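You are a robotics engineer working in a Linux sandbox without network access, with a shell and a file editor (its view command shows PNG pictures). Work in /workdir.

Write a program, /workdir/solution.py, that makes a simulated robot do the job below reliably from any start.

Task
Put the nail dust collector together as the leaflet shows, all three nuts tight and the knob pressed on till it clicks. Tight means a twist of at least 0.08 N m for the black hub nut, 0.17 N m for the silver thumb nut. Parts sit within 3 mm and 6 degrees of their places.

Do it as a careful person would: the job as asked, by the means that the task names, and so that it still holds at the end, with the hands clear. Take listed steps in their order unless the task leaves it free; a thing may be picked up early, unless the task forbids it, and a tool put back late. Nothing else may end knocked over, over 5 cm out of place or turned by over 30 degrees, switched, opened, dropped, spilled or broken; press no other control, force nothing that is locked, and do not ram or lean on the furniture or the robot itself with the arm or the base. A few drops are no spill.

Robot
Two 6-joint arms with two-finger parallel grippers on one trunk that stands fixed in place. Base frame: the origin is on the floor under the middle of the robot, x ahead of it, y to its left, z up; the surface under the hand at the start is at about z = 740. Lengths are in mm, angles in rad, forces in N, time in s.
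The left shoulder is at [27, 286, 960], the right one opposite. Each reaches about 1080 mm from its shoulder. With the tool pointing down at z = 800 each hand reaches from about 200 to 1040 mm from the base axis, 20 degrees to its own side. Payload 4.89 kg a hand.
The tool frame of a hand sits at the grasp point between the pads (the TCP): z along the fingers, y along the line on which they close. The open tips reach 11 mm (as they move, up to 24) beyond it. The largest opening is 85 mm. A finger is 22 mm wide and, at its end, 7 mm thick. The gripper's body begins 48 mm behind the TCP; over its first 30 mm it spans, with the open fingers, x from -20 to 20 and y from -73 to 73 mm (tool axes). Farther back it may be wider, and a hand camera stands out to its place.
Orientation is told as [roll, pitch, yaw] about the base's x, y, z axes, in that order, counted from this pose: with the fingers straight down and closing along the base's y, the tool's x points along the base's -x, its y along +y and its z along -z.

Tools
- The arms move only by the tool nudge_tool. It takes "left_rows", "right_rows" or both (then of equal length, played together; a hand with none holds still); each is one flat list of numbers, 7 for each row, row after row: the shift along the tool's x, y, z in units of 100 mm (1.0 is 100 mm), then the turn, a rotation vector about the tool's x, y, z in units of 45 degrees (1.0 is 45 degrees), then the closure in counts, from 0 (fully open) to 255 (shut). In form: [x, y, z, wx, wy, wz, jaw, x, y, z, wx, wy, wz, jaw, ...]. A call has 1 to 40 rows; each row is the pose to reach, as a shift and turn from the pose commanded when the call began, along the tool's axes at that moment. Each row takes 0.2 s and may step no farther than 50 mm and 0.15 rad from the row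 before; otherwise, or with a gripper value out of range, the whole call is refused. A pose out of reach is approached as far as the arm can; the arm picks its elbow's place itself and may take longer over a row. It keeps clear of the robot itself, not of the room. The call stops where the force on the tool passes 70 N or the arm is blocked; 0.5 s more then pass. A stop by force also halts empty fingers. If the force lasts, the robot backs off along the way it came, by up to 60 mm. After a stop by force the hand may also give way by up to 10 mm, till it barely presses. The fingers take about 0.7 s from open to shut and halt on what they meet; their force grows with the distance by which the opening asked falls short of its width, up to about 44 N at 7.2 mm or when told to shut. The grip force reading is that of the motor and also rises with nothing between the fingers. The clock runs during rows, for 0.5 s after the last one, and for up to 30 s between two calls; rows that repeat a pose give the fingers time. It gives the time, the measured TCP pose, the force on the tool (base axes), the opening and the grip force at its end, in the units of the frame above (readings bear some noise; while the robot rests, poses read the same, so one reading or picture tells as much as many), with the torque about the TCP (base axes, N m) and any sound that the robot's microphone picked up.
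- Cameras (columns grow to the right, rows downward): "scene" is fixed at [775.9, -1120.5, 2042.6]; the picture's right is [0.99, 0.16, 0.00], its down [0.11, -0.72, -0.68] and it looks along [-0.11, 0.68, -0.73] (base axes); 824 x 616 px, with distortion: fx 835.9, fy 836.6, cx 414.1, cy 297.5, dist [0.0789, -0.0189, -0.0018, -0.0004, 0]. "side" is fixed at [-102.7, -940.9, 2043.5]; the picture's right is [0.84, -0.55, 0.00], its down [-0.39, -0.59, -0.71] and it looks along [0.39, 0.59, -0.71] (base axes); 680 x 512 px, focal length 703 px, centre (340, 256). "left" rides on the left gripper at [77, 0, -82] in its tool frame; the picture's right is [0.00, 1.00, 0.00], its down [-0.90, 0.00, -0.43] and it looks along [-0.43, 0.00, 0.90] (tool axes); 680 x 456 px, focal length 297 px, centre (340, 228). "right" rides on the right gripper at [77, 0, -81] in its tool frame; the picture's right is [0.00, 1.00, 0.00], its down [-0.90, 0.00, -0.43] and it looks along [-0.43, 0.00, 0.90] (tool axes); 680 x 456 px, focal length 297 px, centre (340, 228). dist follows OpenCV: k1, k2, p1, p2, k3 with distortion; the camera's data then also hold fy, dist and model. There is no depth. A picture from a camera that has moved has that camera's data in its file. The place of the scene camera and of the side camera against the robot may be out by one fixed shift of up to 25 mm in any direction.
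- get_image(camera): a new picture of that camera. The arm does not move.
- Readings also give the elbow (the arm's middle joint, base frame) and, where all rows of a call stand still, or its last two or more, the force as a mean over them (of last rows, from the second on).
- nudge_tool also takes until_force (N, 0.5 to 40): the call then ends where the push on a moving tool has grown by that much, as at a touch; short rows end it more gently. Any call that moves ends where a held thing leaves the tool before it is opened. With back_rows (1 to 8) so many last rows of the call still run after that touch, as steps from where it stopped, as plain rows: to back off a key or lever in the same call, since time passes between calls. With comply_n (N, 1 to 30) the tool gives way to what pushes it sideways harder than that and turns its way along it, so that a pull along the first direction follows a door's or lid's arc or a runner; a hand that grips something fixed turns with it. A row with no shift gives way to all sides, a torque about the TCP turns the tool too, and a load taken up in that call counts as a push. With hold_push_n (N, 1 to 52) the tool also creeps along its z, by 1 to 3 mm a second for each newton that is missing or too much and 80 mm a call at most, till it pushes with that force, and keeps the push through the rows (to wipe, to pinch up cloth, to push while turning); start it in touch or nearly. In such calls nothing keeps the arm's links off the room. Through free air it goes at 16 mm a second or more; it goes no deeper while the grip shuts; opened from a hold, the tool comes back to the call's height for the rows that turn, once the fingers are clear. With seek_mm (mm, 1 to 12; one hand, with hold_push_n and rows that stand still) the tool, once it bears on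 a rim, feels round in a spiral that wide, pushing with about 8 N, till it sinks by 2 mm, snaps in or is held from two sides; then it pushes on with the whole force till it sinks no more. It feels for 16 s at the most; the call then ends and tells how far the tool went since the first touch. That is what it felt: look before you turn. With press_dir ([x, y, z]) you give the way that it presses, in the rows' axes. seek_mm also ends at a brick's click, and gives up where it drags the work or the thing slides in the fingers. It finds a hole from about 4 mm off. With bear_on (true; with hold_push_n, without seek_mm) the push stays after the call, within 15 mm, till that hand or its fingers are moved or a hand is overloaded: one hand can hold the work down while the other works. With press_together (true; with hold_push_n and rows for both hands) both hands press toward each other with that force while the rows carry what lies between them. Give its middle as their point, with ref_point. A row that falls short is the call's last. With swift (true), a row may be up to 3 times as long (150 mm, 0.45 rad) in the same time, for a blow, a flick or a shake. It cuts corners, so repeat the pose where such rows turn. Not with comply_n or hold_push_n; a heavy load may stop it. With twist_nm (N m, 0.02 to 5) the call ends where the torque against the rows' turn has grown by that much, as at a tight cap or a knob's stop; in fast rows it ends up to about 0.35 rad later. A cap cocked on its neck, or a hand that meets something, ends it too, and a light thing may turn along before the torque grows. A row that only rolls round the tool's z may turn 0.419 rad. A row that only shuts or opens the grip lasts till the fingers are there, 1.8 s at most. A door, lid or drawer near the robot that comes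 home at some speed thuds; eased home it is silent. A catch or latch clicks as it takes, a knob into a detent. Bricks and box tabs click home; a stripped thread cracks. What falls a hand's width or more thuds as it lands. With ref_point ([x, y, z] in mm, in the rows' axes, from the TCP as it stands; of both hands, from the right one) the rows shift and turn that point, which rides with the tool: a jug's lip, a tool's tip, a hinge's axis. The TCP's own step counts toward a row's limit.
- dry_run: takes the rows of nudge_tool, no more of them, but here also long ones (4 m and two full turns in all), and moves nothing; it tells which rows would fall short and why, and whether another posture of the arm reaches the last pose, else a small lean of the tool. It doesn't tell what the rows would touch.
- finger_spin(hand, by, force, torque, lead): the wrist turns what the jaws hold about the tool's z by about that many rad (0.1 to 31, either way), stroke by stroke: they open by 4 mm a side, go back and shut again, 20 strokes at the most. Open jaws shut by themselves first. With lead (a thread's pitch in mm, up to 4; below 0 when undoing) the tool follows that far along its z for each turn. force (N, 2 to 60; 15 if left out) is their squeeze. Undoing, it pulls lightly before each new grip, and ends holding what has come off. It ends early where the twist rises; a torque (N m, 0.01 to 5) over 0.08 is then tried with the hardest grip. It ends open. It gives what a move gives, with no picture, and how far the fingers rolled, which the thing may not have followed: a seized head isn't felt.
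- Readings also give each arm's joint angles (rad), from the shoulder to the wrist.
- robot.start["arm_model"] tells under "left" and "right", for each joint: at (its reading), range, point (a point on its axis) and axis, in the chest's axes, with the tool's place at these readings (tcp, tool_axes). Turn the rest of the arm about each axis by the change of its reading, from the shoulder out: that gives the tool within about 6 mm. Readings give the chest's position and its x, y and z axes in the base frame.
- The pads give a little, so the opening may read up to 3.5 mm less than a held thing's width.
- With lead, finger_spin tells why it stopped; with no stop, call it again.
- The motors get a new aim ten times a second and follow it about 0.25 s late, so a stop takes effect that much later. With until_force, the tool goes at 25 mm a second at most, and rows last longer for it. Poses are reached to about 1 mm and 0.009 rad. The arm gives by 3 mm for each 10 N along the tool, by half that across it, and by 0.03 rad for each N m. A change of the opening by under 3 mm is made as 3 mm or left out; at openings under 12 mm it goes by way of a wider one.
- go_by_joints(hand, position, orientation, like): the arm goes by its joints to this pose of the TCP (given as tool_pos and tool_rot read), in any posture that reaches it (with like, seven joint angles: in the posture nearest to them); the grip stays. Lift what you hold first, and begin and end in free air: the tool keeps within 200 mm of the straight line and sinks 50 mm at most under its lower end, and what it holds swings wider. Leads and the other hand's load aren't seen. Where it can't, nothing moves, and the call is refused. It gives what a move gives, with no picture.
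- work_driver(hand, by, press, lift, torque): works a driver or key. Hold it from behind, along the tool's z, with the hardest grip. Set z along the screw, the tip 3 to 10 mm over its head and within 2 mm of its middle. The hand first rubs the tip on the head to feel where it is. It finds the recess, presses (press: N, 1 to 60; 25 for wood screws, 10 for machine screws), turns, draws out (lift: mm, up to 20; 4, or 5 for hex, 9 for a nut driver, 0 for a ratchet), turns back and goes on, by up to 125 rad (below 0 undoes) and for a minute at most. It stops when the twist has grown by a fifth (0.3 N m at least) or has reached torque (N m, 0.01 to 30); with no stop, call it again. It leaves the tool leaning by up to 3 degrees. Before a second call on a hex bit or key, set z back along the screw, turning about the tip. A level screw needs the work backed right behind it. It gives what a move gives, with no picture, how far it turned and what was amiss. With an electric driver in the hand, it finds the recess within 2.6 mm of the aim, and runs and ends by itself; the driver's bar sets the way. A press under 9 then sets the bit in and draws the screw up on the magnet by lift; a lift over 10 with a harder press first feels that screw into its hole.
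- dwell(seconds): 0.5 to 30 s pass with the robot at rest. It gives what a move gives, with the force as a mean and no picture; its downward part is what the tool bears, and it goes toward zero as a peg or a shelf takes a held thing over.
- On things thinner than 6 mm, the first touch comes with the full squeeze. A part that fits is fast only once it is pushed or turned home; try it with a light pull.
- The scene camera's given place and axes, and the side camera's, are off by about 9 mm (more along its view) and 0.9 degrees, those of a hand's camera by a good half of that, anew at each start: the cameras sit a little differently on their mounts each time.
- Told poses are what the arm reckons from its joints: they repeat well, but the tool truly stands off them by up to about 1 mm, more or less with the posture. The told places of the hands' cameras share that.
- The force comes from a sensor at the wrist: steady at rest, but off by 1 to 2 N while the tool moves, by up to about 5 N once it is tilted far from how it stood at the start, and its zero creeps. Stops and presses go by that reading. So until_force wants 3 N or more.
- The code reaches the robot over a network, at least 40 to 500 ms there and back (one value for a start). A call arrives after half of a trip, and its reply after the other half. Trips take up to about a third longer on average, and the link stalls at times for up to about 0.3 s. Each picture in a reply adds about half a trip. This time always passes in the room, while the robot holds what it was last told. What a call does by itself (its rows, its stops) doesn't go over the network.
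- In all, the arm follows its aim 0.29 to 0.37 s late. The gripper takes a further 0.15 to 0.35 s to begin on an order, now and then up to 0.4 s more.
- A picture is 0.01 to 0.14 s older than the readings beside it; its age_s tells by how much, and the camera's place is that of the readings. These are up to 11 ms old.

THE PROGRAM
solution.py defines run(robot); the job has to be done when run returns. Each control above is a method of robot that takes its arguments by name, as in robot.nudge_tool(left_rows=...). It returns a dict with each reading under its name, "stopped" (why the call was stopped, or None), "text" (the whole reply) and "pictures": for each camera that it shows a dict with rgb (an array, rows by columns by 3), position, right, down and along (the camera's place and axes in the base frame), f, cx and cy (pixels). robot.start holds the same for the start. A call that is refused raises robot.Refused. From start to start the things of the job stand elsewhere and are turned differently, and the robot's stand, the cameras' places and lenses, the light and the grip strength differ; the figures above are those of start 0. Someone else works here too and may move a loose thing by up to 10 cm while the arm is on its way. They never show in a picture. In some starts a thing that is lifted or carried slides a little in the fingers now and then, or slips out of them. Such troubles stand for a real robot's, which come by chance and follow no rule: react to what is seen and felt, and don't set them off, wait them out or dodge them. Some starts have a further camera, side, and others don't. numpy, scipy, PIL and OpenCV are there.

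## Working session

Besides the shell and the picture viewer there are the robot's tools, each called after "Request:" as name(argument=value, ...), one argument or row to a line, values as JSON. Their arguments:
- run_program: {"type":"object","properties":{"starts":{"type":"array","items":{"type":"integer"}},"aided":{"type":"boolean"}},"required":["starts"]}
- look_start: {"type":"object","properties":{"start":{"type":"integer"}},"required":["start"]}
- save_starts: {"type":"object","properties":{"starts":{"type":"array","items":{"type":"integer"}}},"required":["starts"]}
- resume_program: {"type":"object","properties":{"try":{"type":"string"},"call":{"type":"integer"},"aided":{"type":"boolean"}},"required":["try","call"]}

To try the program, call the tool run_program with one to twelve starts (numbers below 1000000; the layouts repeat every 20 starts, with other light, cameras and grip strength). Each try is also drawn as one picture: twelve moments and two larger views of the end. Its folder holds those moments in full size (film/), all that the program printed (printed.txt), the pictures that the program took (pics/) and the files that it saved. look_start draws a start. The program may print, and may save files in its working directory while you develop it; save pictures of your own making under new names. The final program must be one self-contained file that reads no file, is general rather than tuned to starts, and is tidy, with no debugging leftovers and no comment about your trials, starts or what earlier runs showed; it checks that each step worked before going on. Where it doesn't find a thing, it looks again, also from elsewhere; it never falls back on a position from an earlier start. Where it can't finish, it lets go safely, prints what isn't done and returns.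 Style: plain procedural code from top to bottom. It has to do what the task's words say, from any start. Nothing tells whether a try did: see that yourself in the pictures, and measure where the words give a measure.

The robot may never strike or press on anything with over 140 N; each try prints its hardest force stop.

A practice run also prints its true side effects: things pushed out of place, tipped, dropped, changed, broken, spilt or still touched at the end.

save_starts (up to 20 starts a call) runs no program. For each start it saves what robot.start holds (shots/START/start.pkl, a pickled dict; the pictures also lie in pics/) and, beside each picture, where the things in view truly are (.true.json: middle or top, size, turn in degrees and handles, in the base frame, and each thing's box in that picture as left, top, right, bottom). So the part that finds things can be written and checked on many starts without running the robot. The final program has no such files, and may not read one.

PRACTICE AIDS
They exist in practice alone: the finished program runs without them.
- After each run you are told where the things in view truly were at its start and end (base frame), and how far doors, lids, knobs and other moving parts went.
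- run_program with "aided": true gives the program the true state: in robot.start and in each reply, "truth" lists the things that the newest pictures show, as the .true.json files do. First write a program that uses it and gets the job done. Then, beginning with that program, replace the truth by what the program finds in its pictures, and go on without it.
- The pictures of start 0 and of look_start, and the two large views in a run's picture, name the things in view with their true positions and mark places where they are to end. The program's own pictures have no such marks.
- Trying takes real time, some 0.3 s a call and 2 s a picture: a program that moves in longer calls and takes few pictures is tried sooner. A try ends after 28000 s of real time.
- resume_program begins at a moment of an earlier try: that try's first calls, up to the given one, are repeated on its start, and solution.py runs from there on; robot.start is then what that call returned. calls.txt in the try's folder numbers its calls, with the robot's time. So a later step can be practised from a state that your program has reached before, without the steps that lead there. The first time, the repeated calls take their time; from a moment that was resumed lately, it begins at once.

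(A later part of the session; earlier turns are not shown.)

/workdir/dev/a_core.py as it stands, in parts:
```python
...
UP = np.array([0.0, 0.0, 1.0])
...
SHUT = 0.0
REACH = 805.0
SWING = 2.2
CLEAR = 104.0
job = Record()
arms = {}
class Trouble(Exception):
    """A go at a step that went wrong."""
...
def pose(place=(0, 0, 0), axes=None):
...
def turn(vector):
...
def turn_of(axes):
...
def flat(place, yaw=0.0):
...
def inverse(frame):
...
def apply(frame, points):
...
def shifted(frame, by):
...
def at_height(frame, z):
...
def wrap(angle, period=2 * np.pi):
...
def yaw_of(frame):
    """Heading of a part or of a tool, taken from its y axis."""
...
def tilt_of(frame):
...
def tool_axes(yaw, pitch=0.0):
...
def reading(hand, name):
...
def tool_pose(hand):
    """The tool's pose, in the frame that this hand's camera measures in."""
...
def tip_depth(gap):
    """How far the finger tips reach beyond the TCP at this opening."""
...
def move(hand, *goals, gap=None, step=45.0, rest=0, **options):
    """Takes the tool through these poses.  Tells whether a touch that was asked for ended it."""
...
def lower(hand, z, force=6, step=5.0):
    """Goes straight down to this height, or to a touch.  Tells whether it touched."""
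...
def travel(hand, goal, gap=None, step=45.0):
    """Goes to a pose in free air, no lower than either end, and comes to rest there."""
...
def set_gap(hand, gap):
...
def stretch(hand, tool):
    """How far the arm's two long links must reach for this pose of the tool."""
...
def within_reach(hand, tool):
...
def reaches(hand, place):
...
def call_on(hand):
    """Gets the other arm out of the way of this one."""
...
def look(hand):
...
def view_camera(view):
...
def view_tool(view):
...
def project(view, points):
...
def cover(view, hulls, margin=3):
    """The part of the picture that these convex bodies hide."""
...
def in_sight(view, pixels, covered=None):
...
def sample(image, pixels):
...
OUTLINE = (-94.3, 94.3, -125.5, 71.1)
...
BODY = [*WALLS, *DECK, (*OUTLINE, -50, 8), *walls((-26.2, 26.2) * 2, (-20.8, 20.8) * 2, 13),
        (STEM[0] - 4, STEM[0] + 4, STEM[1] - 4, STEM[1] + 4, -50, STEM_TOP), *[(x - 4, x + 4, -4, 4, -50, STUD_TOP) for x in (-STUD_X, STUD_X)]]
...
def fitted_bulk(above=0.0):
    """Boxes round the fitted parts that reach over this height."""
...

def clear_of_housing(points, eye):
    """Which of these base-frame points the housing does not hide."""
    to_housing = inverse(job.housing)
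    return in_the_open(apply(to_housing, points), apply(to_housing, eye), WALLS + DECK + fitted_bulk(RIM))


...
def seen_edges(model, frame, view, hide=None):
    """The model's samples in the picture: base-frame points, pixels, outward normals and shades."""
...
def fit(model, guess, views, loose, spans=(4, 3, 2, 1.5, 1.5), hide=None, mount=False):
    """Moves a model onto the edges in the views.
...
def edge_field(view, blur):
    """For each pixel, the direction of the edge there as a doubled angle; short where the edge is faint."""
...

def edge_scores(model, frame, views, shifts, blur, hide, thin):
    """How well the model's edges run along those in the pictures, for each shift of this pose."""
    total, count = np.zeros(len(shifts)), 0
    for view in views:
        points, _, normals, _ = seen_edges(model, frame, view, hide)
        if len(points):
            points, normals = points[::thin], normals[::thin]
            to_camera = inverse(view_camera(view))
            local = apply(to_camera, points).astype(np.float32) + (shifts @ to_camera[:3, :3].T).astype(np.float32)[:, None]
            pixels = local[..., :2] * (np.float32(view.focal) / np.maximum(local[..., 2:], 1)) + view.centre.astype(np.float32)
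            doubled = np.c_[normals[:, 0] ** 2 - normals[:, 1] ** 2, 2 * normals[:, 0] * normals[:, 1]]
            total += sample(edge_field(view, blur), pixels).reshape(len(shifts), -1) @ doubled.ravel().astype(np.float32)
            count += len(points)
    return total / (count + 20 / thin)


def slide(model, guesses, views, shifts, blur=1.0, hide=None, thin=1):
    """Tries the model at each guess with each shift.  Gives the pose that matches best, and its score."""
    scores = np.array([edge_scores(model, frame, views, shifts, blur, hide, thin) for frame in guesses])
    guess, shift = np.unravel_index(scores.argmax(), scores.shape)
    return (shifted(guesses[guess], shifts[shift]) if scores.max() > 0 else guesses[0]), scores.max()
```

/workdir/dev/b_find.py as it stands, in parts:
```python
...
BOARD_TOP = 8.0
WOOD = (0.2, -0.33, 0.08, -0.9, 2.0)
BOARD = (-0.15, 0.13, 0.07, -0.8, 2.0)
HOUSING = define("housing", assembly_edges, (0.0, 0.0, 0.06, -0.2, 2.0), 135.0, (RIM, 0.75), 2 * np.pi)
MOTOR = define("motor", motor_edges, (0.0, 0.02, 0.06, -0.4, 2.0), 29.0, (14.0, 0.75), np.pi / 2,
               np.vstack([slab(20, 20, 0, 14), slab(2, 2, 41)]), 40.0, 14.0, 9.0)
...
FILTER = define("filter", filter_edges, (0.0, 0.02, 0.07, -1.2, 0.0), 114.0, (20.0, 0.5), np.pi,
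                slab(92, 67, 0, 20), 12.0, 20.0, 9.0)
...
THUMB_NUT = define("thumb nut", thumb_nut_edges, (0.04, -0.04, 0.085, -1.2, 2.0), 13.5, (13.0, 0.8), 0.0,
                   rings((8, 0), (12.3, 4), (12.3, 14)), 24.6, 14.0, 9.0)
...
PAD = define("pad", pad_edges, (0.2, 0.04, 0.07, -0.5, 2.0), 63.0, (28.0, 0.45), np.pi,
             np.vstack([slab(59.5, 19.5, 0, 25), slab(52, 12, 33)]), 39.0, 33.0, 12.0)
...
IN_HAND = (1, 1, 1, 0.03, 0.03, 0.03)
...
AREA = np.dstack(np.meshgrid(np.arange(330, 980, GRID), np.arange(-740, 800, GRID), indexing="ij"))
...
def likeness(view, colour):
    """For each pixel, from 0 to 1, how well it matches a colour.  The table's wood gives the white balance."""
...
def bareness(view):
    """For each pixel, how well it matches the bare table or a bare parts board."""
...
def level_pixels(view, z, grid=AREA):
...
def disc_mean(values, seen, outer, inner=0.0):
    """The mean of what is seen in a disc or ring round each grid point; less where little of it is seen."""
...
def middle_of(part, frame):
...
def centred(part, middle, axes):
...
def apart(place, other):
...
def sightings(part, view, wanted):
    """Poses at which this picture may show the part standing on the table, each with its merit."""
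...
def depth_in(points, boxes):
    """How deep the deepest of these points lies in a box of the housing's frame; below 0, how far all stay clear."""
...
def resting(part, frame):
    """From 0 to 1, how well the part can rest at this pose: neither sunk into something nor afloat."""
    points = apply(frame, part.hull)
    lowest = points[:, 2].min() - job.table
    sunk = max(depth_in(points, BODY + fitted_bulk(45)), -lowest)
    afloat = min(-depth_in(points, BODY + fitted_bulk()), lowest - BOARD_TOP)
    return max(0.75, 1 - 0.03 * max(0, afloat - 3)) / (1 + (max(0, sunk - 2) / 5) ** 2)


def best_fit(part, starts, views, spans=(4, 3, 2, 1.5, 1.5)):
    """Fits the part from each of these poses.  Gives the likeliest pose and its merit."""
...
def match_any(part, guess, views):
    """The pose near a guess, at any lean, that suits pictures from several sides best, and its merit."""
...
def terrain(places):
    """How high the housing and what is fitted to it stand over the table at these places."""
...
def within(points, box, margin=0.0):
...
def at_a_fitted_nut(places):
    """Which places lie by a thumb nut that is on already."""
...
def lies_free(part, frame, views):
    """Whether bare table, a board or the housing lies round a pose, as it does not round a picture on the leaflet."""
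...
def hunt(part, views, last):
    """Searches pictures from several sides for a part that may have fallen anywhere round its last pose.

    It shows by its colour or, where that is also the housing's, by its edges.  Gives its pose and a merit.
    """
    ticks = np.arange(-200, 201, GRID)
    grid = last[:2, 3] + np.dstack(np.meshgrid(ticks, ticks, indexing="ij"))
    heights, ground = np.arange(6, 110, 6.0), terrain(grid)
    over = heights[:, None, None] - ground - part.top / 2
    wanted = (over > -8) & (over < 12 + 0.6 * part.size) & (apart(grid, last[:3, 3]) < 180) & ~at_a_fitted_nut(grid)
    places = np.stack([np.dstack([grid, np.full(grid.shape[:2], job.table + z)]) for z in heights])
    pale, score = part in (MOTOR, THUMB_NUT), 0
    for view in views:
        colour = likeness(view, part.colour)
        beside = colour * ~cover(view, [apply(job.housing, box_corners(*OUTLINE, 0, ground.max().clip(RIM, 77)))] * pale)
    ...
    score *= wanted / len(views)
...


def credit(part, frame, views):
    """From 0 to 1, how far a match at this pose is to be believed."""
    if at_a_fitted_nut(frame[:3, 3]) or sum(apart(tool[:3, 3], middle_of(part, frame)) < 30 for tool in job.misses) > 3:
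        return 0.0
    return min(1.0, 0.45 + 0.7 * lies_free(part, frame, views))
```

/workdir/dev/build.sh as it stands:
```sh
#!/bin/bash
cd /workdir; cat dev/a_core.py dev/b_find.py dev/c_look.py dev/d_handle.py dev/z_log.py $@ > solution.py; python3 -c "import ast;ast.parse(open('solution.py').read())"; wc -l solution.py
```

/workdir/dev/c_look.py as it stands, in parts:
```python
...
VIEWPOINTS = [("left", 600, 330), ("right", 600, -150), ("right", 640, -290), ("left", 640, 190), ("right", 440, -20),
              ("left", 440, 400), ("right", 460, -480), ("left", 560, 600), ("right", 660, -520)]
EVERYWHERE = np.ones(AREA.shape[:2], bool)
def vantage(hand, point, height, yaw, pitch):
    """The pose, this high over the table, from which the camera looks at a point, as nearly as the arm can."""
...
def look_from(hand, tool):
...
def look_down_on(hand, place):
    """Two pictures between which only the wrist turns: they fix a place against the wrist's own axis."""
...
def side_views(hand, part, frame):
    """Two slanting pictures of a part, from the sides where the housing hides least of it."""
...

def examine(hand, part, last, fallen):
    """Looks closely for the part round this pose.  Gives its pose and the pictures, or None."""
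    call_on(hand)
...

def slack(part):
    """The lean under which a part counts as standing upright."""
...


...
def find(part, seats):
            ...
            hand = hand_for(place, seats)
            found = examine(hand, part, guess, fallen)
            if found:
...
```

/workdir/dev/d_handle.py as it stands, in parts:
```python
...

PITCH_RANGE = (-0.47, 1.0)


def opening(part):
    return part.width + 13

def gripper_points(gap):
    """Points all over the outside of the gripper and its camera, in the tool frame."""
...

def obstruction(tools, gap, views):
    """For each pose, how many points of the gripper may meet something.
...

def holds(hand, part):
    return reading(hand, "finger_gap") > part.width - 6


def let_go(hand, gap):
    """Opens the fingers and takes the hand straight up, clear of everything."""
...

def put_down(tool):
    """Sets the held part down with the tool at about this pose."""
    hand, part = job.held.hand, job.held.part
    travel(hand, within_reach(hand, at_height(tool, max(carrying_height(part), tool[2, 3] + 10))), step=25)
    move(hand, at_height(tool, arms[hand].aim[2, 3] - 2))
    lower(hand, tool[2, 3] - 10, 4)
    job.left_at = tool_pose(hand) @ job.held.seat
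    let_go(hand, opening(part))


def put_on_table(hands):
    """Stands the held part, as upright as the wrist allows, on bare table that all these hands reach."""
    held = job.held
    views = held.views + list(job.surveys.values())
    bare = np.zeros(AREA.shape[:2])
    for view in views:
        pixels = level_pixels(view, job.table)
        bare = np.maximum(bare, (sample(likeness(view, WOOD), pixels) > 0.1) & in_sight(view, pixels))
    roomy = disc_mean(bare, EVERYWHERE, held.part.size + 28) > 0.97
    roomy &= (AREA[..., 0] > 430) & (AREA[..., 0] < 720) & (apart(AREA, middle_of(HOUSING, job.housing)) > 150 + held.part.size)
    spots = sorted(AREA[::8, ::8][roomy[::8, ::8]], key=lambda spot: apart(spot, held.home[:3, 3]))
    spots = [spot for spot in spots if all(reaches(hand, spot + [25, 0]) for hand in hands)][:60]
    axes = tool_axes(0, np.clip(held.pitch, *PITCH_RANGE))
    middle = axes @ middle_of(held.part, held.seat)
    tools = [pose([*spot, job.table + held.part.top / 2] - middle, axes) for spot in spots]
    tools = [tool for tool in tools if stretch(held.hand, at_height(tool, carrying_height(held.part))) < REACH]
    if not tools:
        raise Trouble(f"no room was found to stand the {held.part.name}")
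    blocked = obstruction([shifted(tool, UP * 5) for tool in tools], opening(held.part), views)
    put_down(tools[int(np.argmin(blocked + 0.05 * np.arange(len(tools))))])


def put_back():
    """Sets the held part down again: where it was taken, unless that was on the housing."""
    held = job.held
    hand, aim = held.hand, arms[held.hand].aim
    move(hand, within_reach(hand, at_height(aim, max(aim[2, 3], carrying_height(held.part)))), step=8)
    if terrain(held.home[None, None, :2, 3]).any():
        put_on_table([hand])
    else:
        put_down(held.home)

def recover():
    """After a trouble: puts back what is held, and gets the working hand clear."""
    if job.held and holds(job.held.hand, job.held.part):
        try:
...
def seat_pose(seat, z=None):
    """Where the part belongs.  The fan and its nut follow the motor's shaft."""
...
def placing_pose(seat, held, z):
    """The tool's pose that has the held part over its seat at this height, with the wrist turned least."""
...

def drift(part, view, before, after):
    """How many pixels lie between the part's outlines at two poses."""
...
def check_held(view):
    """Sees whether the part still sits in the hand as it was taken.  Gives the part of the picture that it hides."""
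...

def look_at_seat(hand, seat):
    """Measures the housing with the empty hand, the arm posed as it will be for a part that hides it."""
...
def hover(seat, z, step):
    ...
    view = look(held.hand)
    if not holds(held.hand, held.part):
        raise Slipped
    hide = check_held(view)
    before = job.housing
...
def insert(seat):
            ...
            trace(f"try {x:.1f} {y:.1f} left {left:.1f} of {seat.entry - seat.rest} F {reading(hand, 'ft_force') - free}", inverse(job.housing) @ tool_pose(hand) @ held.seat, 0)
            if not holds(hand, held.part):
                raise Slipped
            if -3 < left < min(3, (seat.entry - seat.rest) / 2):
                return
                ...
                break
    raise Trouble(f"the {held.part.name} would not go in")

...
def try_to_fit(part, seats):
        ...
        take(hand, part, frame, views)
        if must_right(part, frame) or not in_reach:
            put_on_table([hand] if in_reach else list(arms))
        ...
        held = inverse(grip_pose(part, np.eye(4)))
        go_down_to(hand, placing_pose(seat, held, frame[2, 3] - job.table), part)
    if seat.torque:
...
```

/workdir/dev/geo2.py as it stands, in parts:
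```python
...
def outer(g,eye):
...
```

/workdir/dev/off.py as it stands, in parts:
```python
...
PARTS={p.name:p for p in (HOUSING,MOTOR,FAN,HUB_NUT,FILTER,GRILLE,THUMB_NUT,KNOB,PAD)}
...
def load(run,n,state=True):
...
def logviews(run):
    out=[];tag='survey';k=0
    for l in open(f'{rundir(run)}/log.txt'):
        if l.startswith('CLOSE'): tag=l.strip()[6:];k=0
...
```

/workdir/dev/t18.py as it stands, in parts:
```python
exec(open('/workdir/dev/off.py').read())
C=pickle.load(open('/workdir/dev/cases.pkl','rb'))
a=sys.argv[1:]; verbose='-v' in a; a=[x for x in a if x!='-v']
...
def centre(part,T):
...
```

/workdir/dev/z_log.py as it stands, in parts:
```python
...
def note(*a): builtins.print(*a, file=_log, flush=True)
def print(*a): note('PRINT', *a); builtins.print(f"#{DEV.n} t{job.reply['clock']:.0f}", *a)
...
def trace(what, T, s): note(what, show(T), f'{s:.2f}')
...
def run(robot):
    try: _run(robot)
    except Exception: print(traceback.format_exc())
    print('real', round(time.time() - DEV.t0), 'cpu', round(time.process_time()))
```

```bash
cd /workdir; python3 - <<'E'
p='dev/a_core.py'; s=open(p).read()
old=s[s.index("def edge_scores("):]
new='''def edge_scores(model, frame, views, shifts, blur, hide, thin):
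    """How well the model's edges run along those in the pictures, for each shift of this pose."""
    total, count = np.zeros(len(shifts)), 0
    for view in views:
        points, _, normals, _ = (values[::thin] for values in seen_edges(model, frame, view, hide))
        if len(points):
            lens = np.array([[view.focal, 0, view.centre[0]], [0, view.focal, view.centre[1]], [0, 0, 1]])
            to_camera = inverse(view_camera(view))
            rays, moves = (np.float32(lens @ values.T) for values in (apply(to_camera, points), shifts @ to_camera[:3, :3].T))
            x, y, z = (ray + moved[:, None] for ray, moved in zip(rays, moves))
            z = np.maximum(z, 1)
            doubled = np.c_[normals[:, 0] ** 2 - normals[:, 1] ** 2, 2 * normals[:, 0] * normals[:, 1]]
            total += cv2.remap(edge_field(view, blur), x / z, y / z, cv2.INTER_LINEAR).reshape(len(shifts), -1) @ np.float32(doubled.ravel())
            count += len(points)
    return total / (count + 20 / thin)


def slide(model, guesses, views, shifts, blur=1.0, hide=None, thin=1):
    """Tries the model at each guess with each shift.  Gives the pose that matches best, and its score."""
    scores = np.array([edge_scores(model, frame, views, shifts, blur, hide, thin) for frame in guesses])
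    guess, shift = np.unravel_index(scores.argmax(), scores.shape)
    return (shifted(guesses[guess], shifts[shift]) if scores.max() > 0 else guesses[0]), scores.max()
'''
s=s.replace(old,new)
s=s.replace('''def clear_of_housing(''','''def solids():
    """Boxes of the housing and of the fitted parts, but for the fan, between whose blades things can sink."""
    return BODY + fitted_bulk(45)


def clear_of_housing(''')
open(p,'w').write(s)

p='dev/b_find.py'; s=open(p).read()
s=s.replace("depth_in(points, BODY + fitted_bulk(45))","depth_in(points, solids())")
old=s[s.index("def credit("):]
new='''def credit(part, frame, views):
    """From 0 to 1, how far a match at this pose is to be believed."""
    middle = middle_of(part, frame)
    misses = sum(apart(tool[:3, 3], middle) < 30 for tool in job.misses)
    pale_on_pale = part in PALE and terrain(middle[:2]) > 0
    return min(1.0, 0.45 + 0.7 * lies_free(part, frame, views)) * 0.92 ** misses * (0.78 if pale_on_pale else 1) * ~at_a_fitted_nut(middle)
'''
s=s.replace(old,new)
s=s.replace("pale, score = part in (MOTOR, THUMB_NUT), 0","pale, score = part in PALE, 0")
s=s.replace("\nLEVEL = ","PALE = (MOTOR, THUMB_NUT)\n\nLEVEL = ").replace("12.0)\n\nPALE","12.0)\nPALE")
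open(p,'w').write(s)

p='dev/c_look.py'; s=open(p).read()
s=s.replace('("left", 560, 600), ("right", 660, -520)','("left", 620, 480), ("right", 660, -480)')
old=s[s.index("def examine("):s.index("def slack(")]
new='''def examine(hand, part, seats, last, fallen):
    """Looks closely for the part round this pose.  Gives its pose and the pictures, or None."""
    call_on(hand)
    place = last[:3, 3]
    views = [look_from(hand, vantage(hand, np.array([*place[:2], job.table + 20]), 160, 0, -0.1))]
    found = sightings(part, views[0], (apart(AREA, place) < 140) & (terrain(AREA) == 0))
    for f, m in found: trace("sighting", f, m)
    guess, merit = max(found, key=lambda item: item[1] - 0.001 * apart(item[0][:3, 3], place), default=(last, 0))
    if fallen:
        views += look_down_on(hand, place)
        guess, merit = best_fit(part, [guess, last, *(seat_pose(seat, seat.rest) for seat in seats)], views)
        trace("first fit", guess, merit)
        if merit < 0.72 or credit(part, guess, views) < 0.7:
            guess, merit = hunt(part, views, last)
    if merit < (0.35 if fallen else 0.15) or not reaches(hand, guess[:3, 3]):
        return None
    if not fallen or apart(guess[:3, 3], place) > 10:
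        views = views[:1] + look_down_on(hand, guess[:3, 3])
    frame, merit = match_any(part, guess, views)
    trace("three views", frame, merit)
    floor = min((job.table, job.table + BOARD_TOP), key=lambda z: abs(frame[2, 3] - z))
    if merit < 0.68 or tilt_of(frame) > slack(part) or abs(frame[2, 3] - floor) > 2:
        views += side_views(hand, part, frame if merit > 0.45 else guess)
        frame, merit = match_any(part, frame if merit > 0.45 else guess, views)
        trace("five views", frame, merit)
    if merit * credit(part, frame, views) < 0.45:
        return None
    if tilt_of(frame) < slack(part):
        frame, s = fit(part.edges, flat(frame[:3, 3], yaw_of(frame)), views[1:3], (3, 3, 1, 1e-3, 1e-3, 0.05), (2, 1.5, 1.5))
        trace("level", frame, s)
        frame = flat([*frame[:2, 3], floor if abs(frame[2, 3] - floor) < 2.5 else frame[2, 3]], yaw_of(frame))
    return frame, views


'''
s=s.replace(old,new)
s=s.replace("examine(hand, part, guess, fallen)","examine(hand, part, seats, guess, fallen)")
open(p,'w').write(s)

p='dev/d_handle.py'; s=open(p).read()
old=s[s.index("def opening(part):"):s.index("def gripper_points(")]
s=s.replace(old,"")
s=s.replace("PITCH_RANGE = (-0.47, 1.0)\n","PITCH_RANGE = (-0.47, 1.0)\nPLAY = 13.0\n")
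old=s[s.index("def obstruction("):s.index("def holds(")]
new='''def obstruction(tools, gaps, views):
    """For each pose and opening, a cost for the points of the gripper that may meet something.

    The housing is known.  Elsewhere, a low point is free if a picture shows bare table or board behind it.
    """
    shapes = {gap: gripper_points(gap) for gap in set(gaps)}
    points = np.array([apply(tool, shapes[gap]) for tool, gap in zip(tools, gaps)])
    local = apply(inverse(job.housing), points)
    height = points[..., 2] - job.table
    free = (height > 45) | within(local[..., :2], OUTLINE)
    for view in views:
        pixels = project(view, points)
        bare = np.maximum(sample(likeness(view, WOOD), pixels), sample(likeness(view, BOARD), pixels) * (height > BOARD_TOP + 0.5))
        free |= (bare > 0.2) & in_sight(view, pixels)
    struck = np.any([within(local, box, 1.0) for box in solids()] + [height < -1], 0)
    return 1.5 * (~free).sum(1) + 3 * struck.sum(1) + 20 * struck.any(1)


def grip_pose(part, frame, heading=0.0, pitch=0.0):
    """The tool's pose on a part."""
    return frame @ pose((0, 0, part.top - part.depth / 2), tool_axes(heading, pitch)) @ pose((0, 0, part.depth / 2 - tip_depth(part.width)))


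def grip(part, frame, heading, pitch, cost, final):
    """A way to take a part.  final: whether the part can go to its seat in this grip."""
    return Record(part=part, frame=frame, tool=grip_pose(part, frame, heading, pitch), width=part.width, pitch=pitch, cost=cost, final=final)


def upright_grips(part, frame):
    """Grips on a part that stands or leans a little: square to it, pitched, or, at a pinch, from straight above."""
    hold = pose((0, 0, part.top - part.depth / 2))
    levelled = flat((frame @ hold)[:3, 3], yaw_of(frame)) @ inverse(hold)
    grips = []
    for heading in np.arange(0, 2 * np.pi, part.period or np.pi / 12) + (np.pi / 2 if part.size > 100 else 0):
        grips += [grip(part, frame, heading, pitch, 25 * abs(pitch) + 15 * (pitch != 0), abs(pitch) < 0.2 or part.size > 100)
                  for pitch in (0.0, -0.15, 0.15, -0.3, 0.3, -0.45, 0.45)]
        grips += [grip(part, levelled, heading, 0.0, 24, False)] * (part.size < 100)
    return grips


def righting_grips(part, frame):
    """Grips on a part that lies over, in which pitching the wrist stands it up, or as nearly so as there is room for."""
    axis, middle, grips = frame[:3, 2], middle_of(part, frame), []
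    level = not part.period and abs(axis[2]) > 0.95
    for bearing in np.arctan2(axis[1], axis[0]) + np.arange(12 if level else 1) * np.pi / 6:
        lean = np.arctan2(axis @ [np.cos(bearing), np.sin(bearing), 0], axis[2])
        hinged = centred(part, middle, turn(UP * bearing) @ turn([0, lean, 0]))
        for heading, sign in ((0, 1), (np.pi, -1)):
            for pitch in [*np.linspace(*PITCH_RANGE, 10), 0.0, np.clip(sign * lean, *PITCH_RANGE)]:
                in_hand = wrap(pitch - sign * lean)
                down = np.clip(in_hand, *PITCH_RANGE)
                left = abs(in_hand - down)
                grips.append(grip(part, hinged, heading, in_hand, (8 if left > 0.45 else 0) + 6 * left + abs(pitch) + 0.5 * abs(down), False))
    if part.size < 20 and abs(axis[2]) < 0.4:
        # By its two faces it can only be taken to a roomier place.
        grips += [Record(part=part, frame=frame, width=part.top, pitch=0.0, cost=30, final=False,
                         tool=pose(middle + UP * (tip_depth(part.top) - 4), tool_axes(np.arctan2(axis[1], axis[0]) + side)))
                  for side in (-np.pi / 2, np.pi / 2)]
    return grips


def must_right(part, frame):
    return tilt_of(frame) > (1.0 if part.size > 100 else 0.55 if part.period else slack(part))


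def alike(tool, other):
    return apart(tool[:3, 3], other[:3, 3]) < 7 and np.linalg.norm(turn_of(inverse(tool) @ other)) < 0.2


def approach(tool):
    """The pose high over a grip from which the fingers come to it along their own faces."""
    way = UP - tool[2, 1] * tool[:3, 1]
    return shifted(tool, way / way[2] * max(20, job.table + CLEAR + 24 - tool[2, 3]))


def plan_grip(hand, part, frame, views):
    """The grip that is best for what comes next, among those that the arm reaches and has room for."""
    floor, grips = apply(frame, part.hull)[:, 2].min(), []
    for plain in (righting_grips if must_right(part, frame) else upright_grips)(part, frame):
        for aside in (0, -5, 5) if part.size < 30 else (0, -20, 20) if part in (FILTER, PAD) else (0,):
            tool = plain.tool @ pose((aside, 0, 0))
            lift = max(0.0, floor + 1.2 - apply(tool, [(x, 0, tip_depth(plain.width)) for x in (-11, 11)])[:, 2].min())
            tool = shifted(tool, UP * lift)
            if abs(yaw_of(tool)) < SWING and max(stretch(hand, tool), stretch(hand, approach(tool))) < REACH:
                cost = plain.cost + 18 * (aside != 0) + 0.3 * lift + abs(yaw_of(tool)) + 25 * sum(alike(tool, miss) for miss in job.misses)
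                grips.append(Record(**dict(vars(plain), tool=tool, cost=cost)))
    if not grips:
        raise Trouble("it is out of reach")
    blocked = obstruction([way.tool for way in grips], [way.width + PLAY for way in grips], views)
    best = int(np.argmin(blocked + [way.cost for way in grips]))
    trace(f"grip: blocked {blocked[best]} (min {blocked.min()}) width {grips[best].width} final {grips[best].final} in-hand pitch {grips[best].pitch:.2f}", grips[best].tool, grips[best].cost)
    return grips[best]


def carrying_height():
    """The height of the TCP at which the held part clears everything on the table, as it was taken and upright."""
    held = job.held
    points = np.vstack([apply(held.seat, held.part.hull), (0, 0, tip_depth(held.width) + 4)])
    lowest = min((points @ axes[2, :3]).min() for axes in (held.tool, tool_axes(0, np.clip(held.pitch, *PITCH_RANGE))))
    return job.table + CLEAR + min(-lowest, 95)


def go_down_to(hand, tool, part, width):
    """Brings the open fingers to this pose round a part, or as near as still gives them a hold."""
    start = approach(tool)
    travel(hand, start, gap=width + PLAY)
    if move(hand, tool, step=5, until_force=5):
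        if tool_pose(hand)[2, 3] > tool[2, 3] + part.depth - 3:
            raise Trouble("the fingers met something on their way to it")
        move(hand, shifted(arms[hand].aim, UP * 1.0))


def take(hand, part, frame, views):
    """Picks the part up.  From then on job.held tells how it sits in the hand, and how the camera sees it there."""
    job.left_at = frame
    held = plan_grip(hand, part, frame, views)
    job.misses.append(held.tool)
    go_down_to(hand, held.tool, part, held.width)
    excess = set_gap(hand, SHUT) - held.width
    if not -2.5 < excess < 1.5:
        held.final = False
        if part.size > 100 or abs(excess) > 4.5:
            raise Trouble(f"the fingers shut to {held.width + excess:.1f} mm")
    held.hand, held.views, held.seat = hand, views, inverse(held.tool) @ held.frame
    held.seat[:3, 3] += (held.tool - tool_pose(hand))[:3, 3] @ held.tool[:3, :3] * [1, 0, 1]
    view = look(hand)
    held.seen = inverse(view_tool(view)) @ fit(part.edges, view_tool(view) @ held.seat, [view], IN_HAND)[0]
    trace(f"taken {held.seat[:3, 3]} seen {held.seen[:3, 3]}", held.seen, excess)
    if move(hand, shifted(arms[hand].aim, UP * 12), step=4, until_force=7):
        move(hand, held.tool, step=4)
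        raise Trouble("it does not come free")
    job.misses.pop()
    job.emptied.append(frame[:3, 3])
    job.held = held
    lift_clear(25)


def lift_clear(step):
    hand = job.held.hand
    move(hand, within_reach(hand, at_height(arms[hand].aim, max(arms[hand].aim[2, 3], carrying_height()))), step=step)


'''
s=s.replace(old,new)
s=s.replace('''def holds(hand, part):
    return reading(hand, "finger_gap") > part.width - 6
''','''def still_held():
    return reading(job.held.hand, "finger_gap") > job.held.width - 7
''')
old=s[s.index("def put_down("):s.index("def recover(")]
new='''def put_down(tool):
    """Sets the held part down with the tool at about this pose."""
    held = job.held
    hand, above = held.hand, at_height(tool, max(carrying_height(), tool[2, 3] + 10))
    travel(hand, within_reach(hand, above), step=25)
    move(hand, shifted(above, UP * -2))
    lower(hand, tool[2, 3] - 10, 4)
    job.left_at = tool_pose(hand) @ held.seat
    let_go(hand, held.width + PLAY)


def put_on_table(hands):
    """Stands the held part, as upright as the wrist allows, on a bare place that all these hands reach."""
    held, part = job.held, job.held.part
    views, bare = held.views + list(job.surveys.values()), ~EVERYWHERE
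    for view in views:
        pixels = level_pixels(view, job.table)
        bare |= (sample(bareness(view) if part.size > 100 else likeness(view, WOOD), pixels) > 0.1) & in_sight(view, pixels)
    room, more_room = (disc_mean(bare, EVERYWHERE, part.size + margin) for margin in (25 * (part.size < 100), 60))
    wanted = (room > 0.96) & (AREA[..., 0] > 430) & (AREA[..., 0] < 720) & (apart(AREA, middle_of(HOUSING, job.housing)) > 150 + part.size)
    costs = (apart(AREA, held.tool[:3, 3]) / 25 + 60 * (1 - more_room))[::8, ::8][wanted[::8, ::8]]
    axes = tool_axes(0, np.clip(held.pitch, *PITCH_RANGE))
    lowest = (apply(held.seat, part.hull) @ axes[2]).min()
    middle = axes @ middle_of(part, held.seat)
    options = [(pose([*(spot - middle[:2]), job.table - lowest], axes), cost) for spot, cost in zip(AREA[::8, ::8][wanted[::8, ::8]], costs)
               if all(reaches(hand, spot + [25, 0]) for hand in hands)]
    options = [(tool, cost) for tool, cost in options if stretch(held.hand, at_height(tool, carrying_height())) < REACH]
    if not options:
        raise Trouble("no room was found to stand it")
    tools, costs = zip(*options)
    blocked = obstruction([shifted(tool, UP * 5) for tool in tools], [held.width + PLAY] * len(tools), views)
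    put_down(tools[int(np.argmin(blocked + costs))])


def put_back():
    """Sets the held part down again where it was taken; a small one that lay on the housing goes on the table."""
    held = job.held
    lift_clear(8)
    if held.part.size < 100 and terrain(held.tool[:2, 3]) > 0:
        put_on_table([held.hand])
    else:
        put_down(held.tool)


'''
s=s.replace(old,new)
s=s.replace("if job.held and holds(job.held.hand, job.held.part):","if job.held and still_held():")
old=s[s.index("def drift("):s.index("def look_at_seat(")]
new='''def follow_held(view):
    """Measures how far the held part has slid down in the fingers.  Gives the part of the picture that it hides."""
    held, tool = job.held, view_tool(view)
    frame, s = slide(held.part.edges, [tool @ held.seen], [view], np.outer(np.arange(0, 9, 0.4), -UP))
    slid = (inverse(tool) @ frame - held.seen)[:3, 3]
    trace(f"slid {slid}", frame, s)
    if np.linalg.norm(slid) > 1.0:
        held.seen, held.seat = shifted(held.seen, slid), shifted(held.seat, slid)
    return cover(view, [apply(tool @ held.seat, held.part.hull)], 6)


'''
s=s.replace(old,new)
s=s.replace('''    if not holds(held.hand, held.part):
        raise Slipped
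    hide = check_held(view)''','''    if not still_held():
        raise Slipped
    hide = follow_held(view)''')
s=s.replace("if not holds(hand, held.part):","if not still_held():")
s=s.replace('''if -3 < left < min(3, (seat.entry - seat.rest) / 2):''','''if -4 < left < min(4.5, 0.6 * (seat.entry - seat.rest)):''')
s=s.replace('''raise Trouble(f"the {held.part.name} would not go in")''','''raise Trouble("it would not go in")''')
s=s.replace("if must_right(part, frame) or not in_reach:","if not job.held.final or not in_reach:")
s=s.replace("go_down_to(hand, placing_pose(seat, held, frame[2, 3] - job.table), part)","go_down_to(hand, placing_pose(seat, held, frame[2, 3] - job.table), part, part.width)")
open(p,'w').write(s)

p='dev/z_log.py'; s=open(p).read()
s=s.replace("except Exception: print(traceback.format_exc())","except Exception: note(traceback.format_exc()); print(' | '.join(traceback.format_exc().strip().split('\\n')[-4:])[-300:])")
open(p,'w').write(s)
E
bash dev/build.sh; python3 dev/names.py
cat > dev/t19.py <<'E'
exec(open('/workdir/dev/off.py').read())
# slides measured in the recorded hover pictures
for d in sorted(glob.glob('/workdir/runs/00[89]*')):
    L=open(d+'/log.txt').read().split('\n')
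    for i,l in enumerate(L):
        if l.startswith('held px'):
            n=int([m for m in L[:i] if ' look ' in m][-1].split()[0][1:]); v=load(d,n); print(os.path.basename(d),n,job.held.part.name,re.sub(' +',' ',l)[5:50],end=' => '); 
            tr=trace; trace=lambda w,T,s: print(w,round(s,2)); follow_held(v); trace=tr
E
python3 dev/t19.py
```

```text
1640 solution.py
unused local self __str__
unused local self __str__
unused local y0 box_corners
unused local y1 box_corners
unused local z0 box_corners
unused local z1 box_corners
unused local spacing rectangle
unused local shade rectangle
unused local trim rectangle
unused local corners rectangle
unused local above fitted_bulk
unused local eye fan_edges
unused local eye grille_edges
unused local keep fit
unused local model slide
unused local views slide
unused local blur slide
unused local hide slide
unused local thin slide
unused local x slab
unused local y slab
unused local frame spun
unused local about spun
unused local lean attitudes
unused local views best_fit
unused local spans best_fit
unused local step match_any
unused local shifts match_any
unused local shifts match_fallen
unused local local terrain
unused local score hunt
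unused local beside hunt
unused local every hunt
unused local place look_down_on
unused local points misses
unused local points side_views
unused local shapes obstruction
unused local hands put_on_table
unused local lowest put_on_table
unused local middle put_on_table
unused local gap screw
unused local known send
unused local ok look
unused globals ['os']
009_start1005 92 motor px 0.5 was 0.90 now [-0.52 0.06 0.19] [ -2.32 => slid [-0.  0.  0.] 0.5
009_start1005 94 motor px 0.4 was 0.90 now [-0.45 0.23 0.26] [-9.88  => slid [-0.  0.  0.] 0.48
009_start1007 84 motor px 1.4 was 0.97 now [ 0.13 -0.08 -0.32] [ 3.2 => slid [0. 0. 0.] 0.51
009_start1007 86 motor px 0.7 was 0.97 now [-0.08 0.09 0.15] [ -5.65 => slid [ 0. -0.  0.] 0.44
009_start1007 223 fan px 0.2 was 0.98 now [-0.06 0.07 0.01] [-3.42  => slid [-0.  0.  0.] 0.39
009_start1007 225 fan px 0.3 was 0.98 now [-0.1 0.08 -0.11] [-3.46  => slid [-0.  0.  0.] 0.39
009_start2001 66 filter px 2.1 was 0.77 now [ 0.64 -0.37 0.62] [-8.41 => slid [0.01 0.01 4.8 ] 0.68
009_start2001 91 filter px 1.1 was 0.81 now [ 0.32 -0.08 -0.08] [-1.4 => slid [-0.  0.  0.] 0.68
009_start2002 92 filter px 0.4 was 0.75 now [-0.09 -0.02 -0. ] [-0.26 => slid [0. 0. 0.] 0.71
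009_start2002 264 thumb nut px 0.1 was 0.95 now [-0.25 0.11 0.4 ] [-4.67  => slid [-0. -0.  0.] 0.52
009_start2016 66 filter px 0.8 was 0.70 now [ 0.13 -0. -0.36] [ 4.47  => slid [0. 0. 0.] 0.71
009_start2016 235 thumb nut px 0.1 was 0.84 now [-0.05 0.03 0.17] [-1.16  => slid [-0.  0.  0.] 0.39
009_start3004 134 knob px 0.7 was 0.83 now [-0.31 0.23 0.45] [ 2.79  => slid [-0. -0.  0.] 0.41
009_start3004 136 knob px 0.7 was 0.83 now [-0.13 0.24 0.31] [1.23 6 => slid [-0.  0.  0.] 0.37
009_start3005 200 knob px 0.3 was 0.92 now [-0.05 0.08 0.27] [-1.55  => slid [0. 0. 0.] 0.46
009_start3005 202 knob px 0.2 was 0.92 now [-0.02 0.01 0.14] [ 3.65  => slid [0. 0. 0.] 0.42
009_start3005 285 pad px 1.9 was 0.93 now [0.73 0.08 0.27] [-5.17 0 => slid [ 0.  -0.   0.4] 0.61
009_start3005 287 pad px 0.2 was 0.93 now [-0.03 -0.08 0.11] [ 1.5  => slid [-0.  -0.   0.4] 0.54
009_start3018 132 knob px 0.3 was 0.85 now [-0.01 0.06 0.22] [-4.98  => slid [-0.  0.  0.] 0.46
009_start3018 134 knob px 0.3 was 0.85 now [0.05 0.05 0.19] [-4.83 1 => slid [-0. -0.  0.] 0.44
009_start3019 136 knob px 0.2 was 0.95 now [ 0.1 -0. 0.09] [ 0.65 12 => slid [-0. -0.  0.] 0.43
009_start3019 138 knob px 0.2 was 0.95 now [ 0.17 -0.01 0.04] [ 0.25 => slid [-0. -0.  0.] 0.43
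009_start3019 243 pad px 3.9 was 0.90 now [-0.23 -0.1 1.03] [11.66  => slid [ 0.01 -0.01  3.6 ] 0.4
009_start3019 268 pad px 4.3 was 0.98 now [0.66 0. 2. ] [-0.01 -8.1 => slid [-0.   0.   2.4] 0.61
009_start3019 293 pad px 0.4 was 0.93 now [-0.12 0.06 0.02] [-0.24  => slid [0. 0. 0.] 0.56
009_start3019 295 pad px 2.8 was 0.93 now [-0.96 0.05 -0.01] [ 0.12 => slid [0. 0. 0.] 0.48
009_start3019 320 pad px 4.5 was 0.98 now [0.71 0.04 2.14] [-1.15 - => slid [ 0.   -0.01  2.8 ] 0.62
009_start3019 345 pad px 0.3 was 0.98 now [-0.07 0.05 0.02] [-1.85  => slid [ 0. -0.  0.] 0.56
009_start3019 347 pad px 5.4 was 0.98 now [-0.33 -0.08 -1.64] [-3.6 => slid [ 0. -0.  0.] 0.47
```

```bash
cd /workdir; cat >> dev/t18.py <<'E'
    pickle.dump(T,open(f'/tmp/case{i}.pkl','wb'))
E
(timeout 570 python3 dev/t18.py "range(0,41,2)" > /tmp/a.txt 2>&1 &  timeout 570 python3 dev/t18.py "range(1,41,2)" > /tmp/b.txt 2>&1; wait); cat /tmp/a.txt /tmp/b.txt | sort -k2 -n | awk '{print $1,$2,$3,$(NF-3),$NF}' | tr '\n' ';'
```

```text
OK 0 motor 0.72 18s;OK 1 motor 0.72 18s;OK 2 fan 0.75 1s;OK 3 hub 0.66 6s;OK 4 motor 0.92 14s;OK 5 motor 0.92 17s;OK 6 fan 0.79 2s;OK 7 fan 0.82 2s;OK 8 hub 0.81 5s;OK 9 hub 0.76 6s;OK 10 motor 0.88 20s;OK 11 motor 0.79 20s;OK 12 motor 0.76 27s;OK 13 filter 0.92 37s;OK 14 grille 0.81 92s;OK 15 filter 0.64 60s;OK 16 grille 0.80 73s;BAD 17 thumb 0.80 7s;OK 18 thumb 0.67 12s;BAD 19 thumb 0.57 15s;OK 20 filter 0.61 48s;OK 21 filter 0.85 53s;OK 22 grille 0.85 42s;OK 23 thumb 0.67 14s;OK 24 thumb 0.66 9s;OK 25 thumb 0.66 8s;OK 26 knob 0.91 3s;OK 27 knob 0.89 7s;OK 28 pad 0.89 5s;OK 29 pad 0.81 14s;OK 30 knob 0.88 3s;OK 31 knob 0.85 4s;OK 32 pad 0.85 10s;OK 33 pad 0.78 13s;OK 34 knob 0.62 3s;OK 35 knob 0.89 4s;OK 36 pad 0.81 9s;OK 37 knob 0.95 5s;OK 38 knob 0.83 5s;OK 39 pad 0.92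 15s;OK 40 pad 0.92 10s;
```

```bash
cd /workdir; grep " 19 " /tmp/b.txt | head -2; python3 dev/t18.py "[19]" -v; cat > dev/t20.py <<'E'
exec(open('/workdir/dev/off.py').read())
C=pickle.load(open('/workdir/dev/cases.pkl','rb'))
for i,c in enumerate(C):
    part=PARTS[c['part']]; V=[load(c['run'],n) for n in c['ns'][:3]]; job.misses=[]; T=pickle.load(open(f'/tmp/case{i}.pkl','rb')); t=time.time()
    if tilt_of(T)<slack(part): T=flat(T[:3,3],yaw_of(T))
    print(i,c['part'],c['tilt'],V[0].hand[0],end=' ')
    try:
        tr=trace; trace=lambda w,T,s: print(re.sub(' +',' ',w[6:]),f'yaw {np.degrees(yaw_of(T)):.0f} lean {180-np.degrees(tilt_of(T)):.0f} cost {s:.0f}',end=' ')
        g=plan_grip(V[0].hand,part,T,V); trace=tr
        g.hand=V[0].hand; g.views=V; g.seat=inverse(g.tool)@g.frame; job.held=g; print(f'carry {carrying_height():.0f} {time.time()-t:.1f}s')
    except Trouble as e: print(e)
E
python3 dev/t20.py
```

```text
BAD 19 thumb nut [579.  82. 830.] 90 => [587. -62. 763.] tilt 127 merit 0.57 rest 1.00 15s
hunt credit 0.78 [593.58 181.48 805.35] yaw -103.0 tilt 87.9 0.37
hunt credit 0.78 [576.01  87.93 830.07] yaw 20.1 tilt 86.8 0.61
hunt credit 0.78 [662.7  149.77 833.78] yaw 155.9 tilt 123.8 0.39
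hunt credit 0.95 [598.88 -67.61 758.24] yaw 111.5 tilt 50.5 0.54
hunt credit 1.00 [587.02 -67.74 767.4 ] yaw 11.7 tilt 127.2 0.57
hunt credit 0.97 [599.64 -68.93 757.22] yaw 82.6 tilt 50.5 0.54
hunt credit 0.78 [666.1  111.02 823.79] yaw 166.1 tilt 50.2 0.58
hunt credit 0.78 [666.98  58.38 826.79] yaw 179.8 tilt 67.1 0.55
hunt credit 0.78 [602.01 123.58 823.11] yaw 166.1 tilt 42.6 0.45
hunt credit 0.78 [600.36 120.4  822.94] yaw 166.1 tilt 43.8 0.48
BAD 19 thumb nut [579.  82. 830.] 90 => [587. -62. 763.] tilt 127 merit 0.57 rest 1.00 12s
0 motor 10 l blocked 0.0 (min 0.0) width 40.0 final True in-hand pitch 0.00 yaw 89 lean 11 cost 2 carry 875 0.1s
1 motor 0 l blocked 0.0 (min 0.0) width 40.0 final True in-hand pitch 0.00 yaw 24 lean nan cost 0 carry 871 0.1s
2 fan 0 l blocked 0.0 (min 0.0) width 30.0 final True in-hand pitch 0.00 yaw -6 lean 0 cost 0 carry 878 0.1s
3 hub nut 170 l blocked 0.0 (min 0.0) width 22.0 final False in-hand pitch -2.14 yaw -109 lean 57 cost 43 carry 876 0.2s
4 motor 0 l blocked 0.0 (min 0.0) width 40.0 final True in-hand pitch 0.00 yaw 29 lean 0 cost 0 carry 871 0.1s
5 motor 0 l blocked 0.0 (min 0.0) width 40.0 final True in-hand pitch 0.00 yaw -61 lean 0 cost 1 carry 871 0.1s
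6 fan 43 l blocked 0.0 (min 0.0) width 30.0 final False in-hand pitch 0.78 yaw -93 lean 0 cost 2 carry 907 0.1s
7 fan 36 l blocked 0.0 (min 0.0) width 30.0 final False in-hand pitch 0.58 yaw 84 lean 0 cost 2 carry 900 0.1s
8 hub nut 0 l blocked 0.0 (min 0.0) width 22.0 final True in-hand pitch 0.00 yaw 1 lean 0 cost 0 carry 872 0.2s
9 hub nut 0 l blocked 0.0 (min 0.0) width 22.0 final True in-hand pitch 0.00 yaw 1 lean 0 cost 0 carry 872 0.2s
10 motor 12 r blocked 0.0 (min 0.0) width 40.0 final True in-hand pitch -0.15 yaw 79 lean 3 cost 20 carry 875 0.1s
11 motor 123 r blocked 0.0 (min 0.0) width 40.0 final False in-hand pitch 1.68 yaw 18 lean 27 cost 13 carry 879 0.1s
12 motor 104 r blocked 4.5 (min 3.0) width 40.0 final False in-hand pitch 1.34 yaw 89 lean 27 cost 5 carry 880 0.1s
13 filter 0 l blocked 126.0 (min 120.0) width 12.0 final True in-hand pitch 0.00 yaw -6 lean 0 cost 0 carry 879 0.1s
14 grille 23 l blocked 4.5 (min 4.5) width 11.0 final True in-hand pitch 0.00 yaw 31 lean 23 cost 1 carry 910 0.1s
15 filter 0 l blocked 0.0 (min 0.0) width 12.0 final True in-hand pitch 0.00 yaw 69 lean 0 cost 1 carry 879 0.1s
16 grille 0 l blocked 0.0 (min 0.0) width 11.0 final True in-hand pitch 0.00 yaw 72 lean 0 cost 1 carry 876 0.1s
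17 thumb nut 0 r blocked 0.0 (min 0.0) width 24.6 final True in-hand pitch 0.00 yaw -5 lean 0 cost 0 carry 873 0.2s
18 thumb nut 0 l blocked 0.0 (min 0.0) width 24.6 final True in-hand pitch 0.00 yaw -0 lean 0 cost 0 carry 873 0.2s
19 thumb nut 90 l blocked 15.0 (min 15.0) width 24.6 final False in-hand pitch -1.55 yaw 91 lean 39 cost 17 carry 874 0.1s
20 filter 24 l blocked 72.0 (min 72.0) width 12.0 final True in-hand pitch -0.30 yaw -0 lean 7 cost 41 carry 908 0.1s
21 filter 0 l blocked 126.0 (min 120.0) width 12.0 final True in-hand pitch 0.00 yaw -4 lean 0 cost 0 carry 879 0.1s
22 grille 0 l blocked 0.0 (min 0.0) width 11.0 final True in-hand pitch 0.00 yaw -9 lean 0 cost 0 carry 876 0.1s
23 thumb nut 0 l blocked 0.0 (min 0.0) width 24.6 final True in-hand pitch 0.00 yaw -0 lean 0 cost 0 carry 872 0.2s
24 thumb nut 0 l blocked 0.0 (min 0.0) width 24.6 final True in-hand pitch 0.00 yaw 0 lean 0 cost 0 carry 872 0.2s
25 thumb nut 0 l blocked 0.0 (min 0.0) width 24.6 final True in-hand pitch 0.00 yaw -0 lean 0 cost 0 carry 872 0.2s
26 knob 180 r blocked 0.0 (min 0.0) width 26.0 final False in-hand pitch 2.67 yaw -11 lean 27 cost 21 carry 871 0.2s
27 knob 0 l blocked 0.0 (min 0.0) width 26.0 final True in-hand pitch 0.00 yaw -30 lean 0 cost 1 carry 873 0.2s
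28 pad 5 l blocked 9.0 (min 0.0) width 39.0 final True in-hand pitch 0.00 yaw 3 lean 6 cost 0 carry 893 0.1s
29 pad 0 l blocked 0.0 (min 0.0) width 39.0 final True in-hand pitch 0.00 yaw 79 lean 4 cost 1 carry 888 0.1s
30 knob 180 r blocked 10.5 (min 10.5) width 26.0 final False in-hand pitch -2.29 yaw -109 lean 48 cost 24 carry 876 0.2s
31 knob 90 r blocked 1.5 (min 1.5) width 26.0 final False in-hand pitch -0.60 yaw 62 lean 57 cost 3 carry 873 0.1s
32 pad 0 r blocked 0.0 (min 0.0) width 39.0 final True in-hand pitch 0.00 yaw -14 lean 0 cost 0 carry 887 0.1s
33 pad 11 r blocked 0.0 (min 0.0) width 39.0 final True in-hand pitch 0.00 yaw -8 lean 11 cost 0 carry 890 0.1s
34 knob 0 r blocked 0.0 (min 0.0) width 26.0 final True in-hand pitch 0.00 yaw 75 lean 0 cost 1 carry 873 0.2s
35 knob 34 r blocked 0.0 (min 0.0) width 26.0 final False in-hand pitch 0.63 yaw -91 lean nan cost 2 carry 879 0.1s
36 pad 15 r blocked 147.5 (min 137.0) width 39.0 final True in-hand pitch 0.00 yaw 13 lean 15 cost 0 carry 894 0.1s
37 knob 0 l blocked 0.0 (min 0.0) width 26.0 final True in-hand pitch 0.00 yaw 30 lean 0 cost 1 carry 873 0.2s
38 knob 90 l blocked 0.0 (min 0.0) width 26.0 final False in-hand pitch 1.44 yaw -110 lean 8 cost 5 carry 875 0.1s
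39 pad 0 r blocked 0.0 (min 0.0) width 39.0 final True in-hand pitch 0.00 yaw -83 lean 0 cost 1 carry 887 0.1s
40 pad 0 r blocked 0.0 (min 0.0) width 39.0 final True in-hand pitch 0.00 yaw -81 lean 4 cost 1 carry 888 0.1s/workdir/dev/a_core.py:93: RuntimeWarning: invalid value encountered in arccos
  return np.arccos(min(1.0, frame[2, 2]))
```

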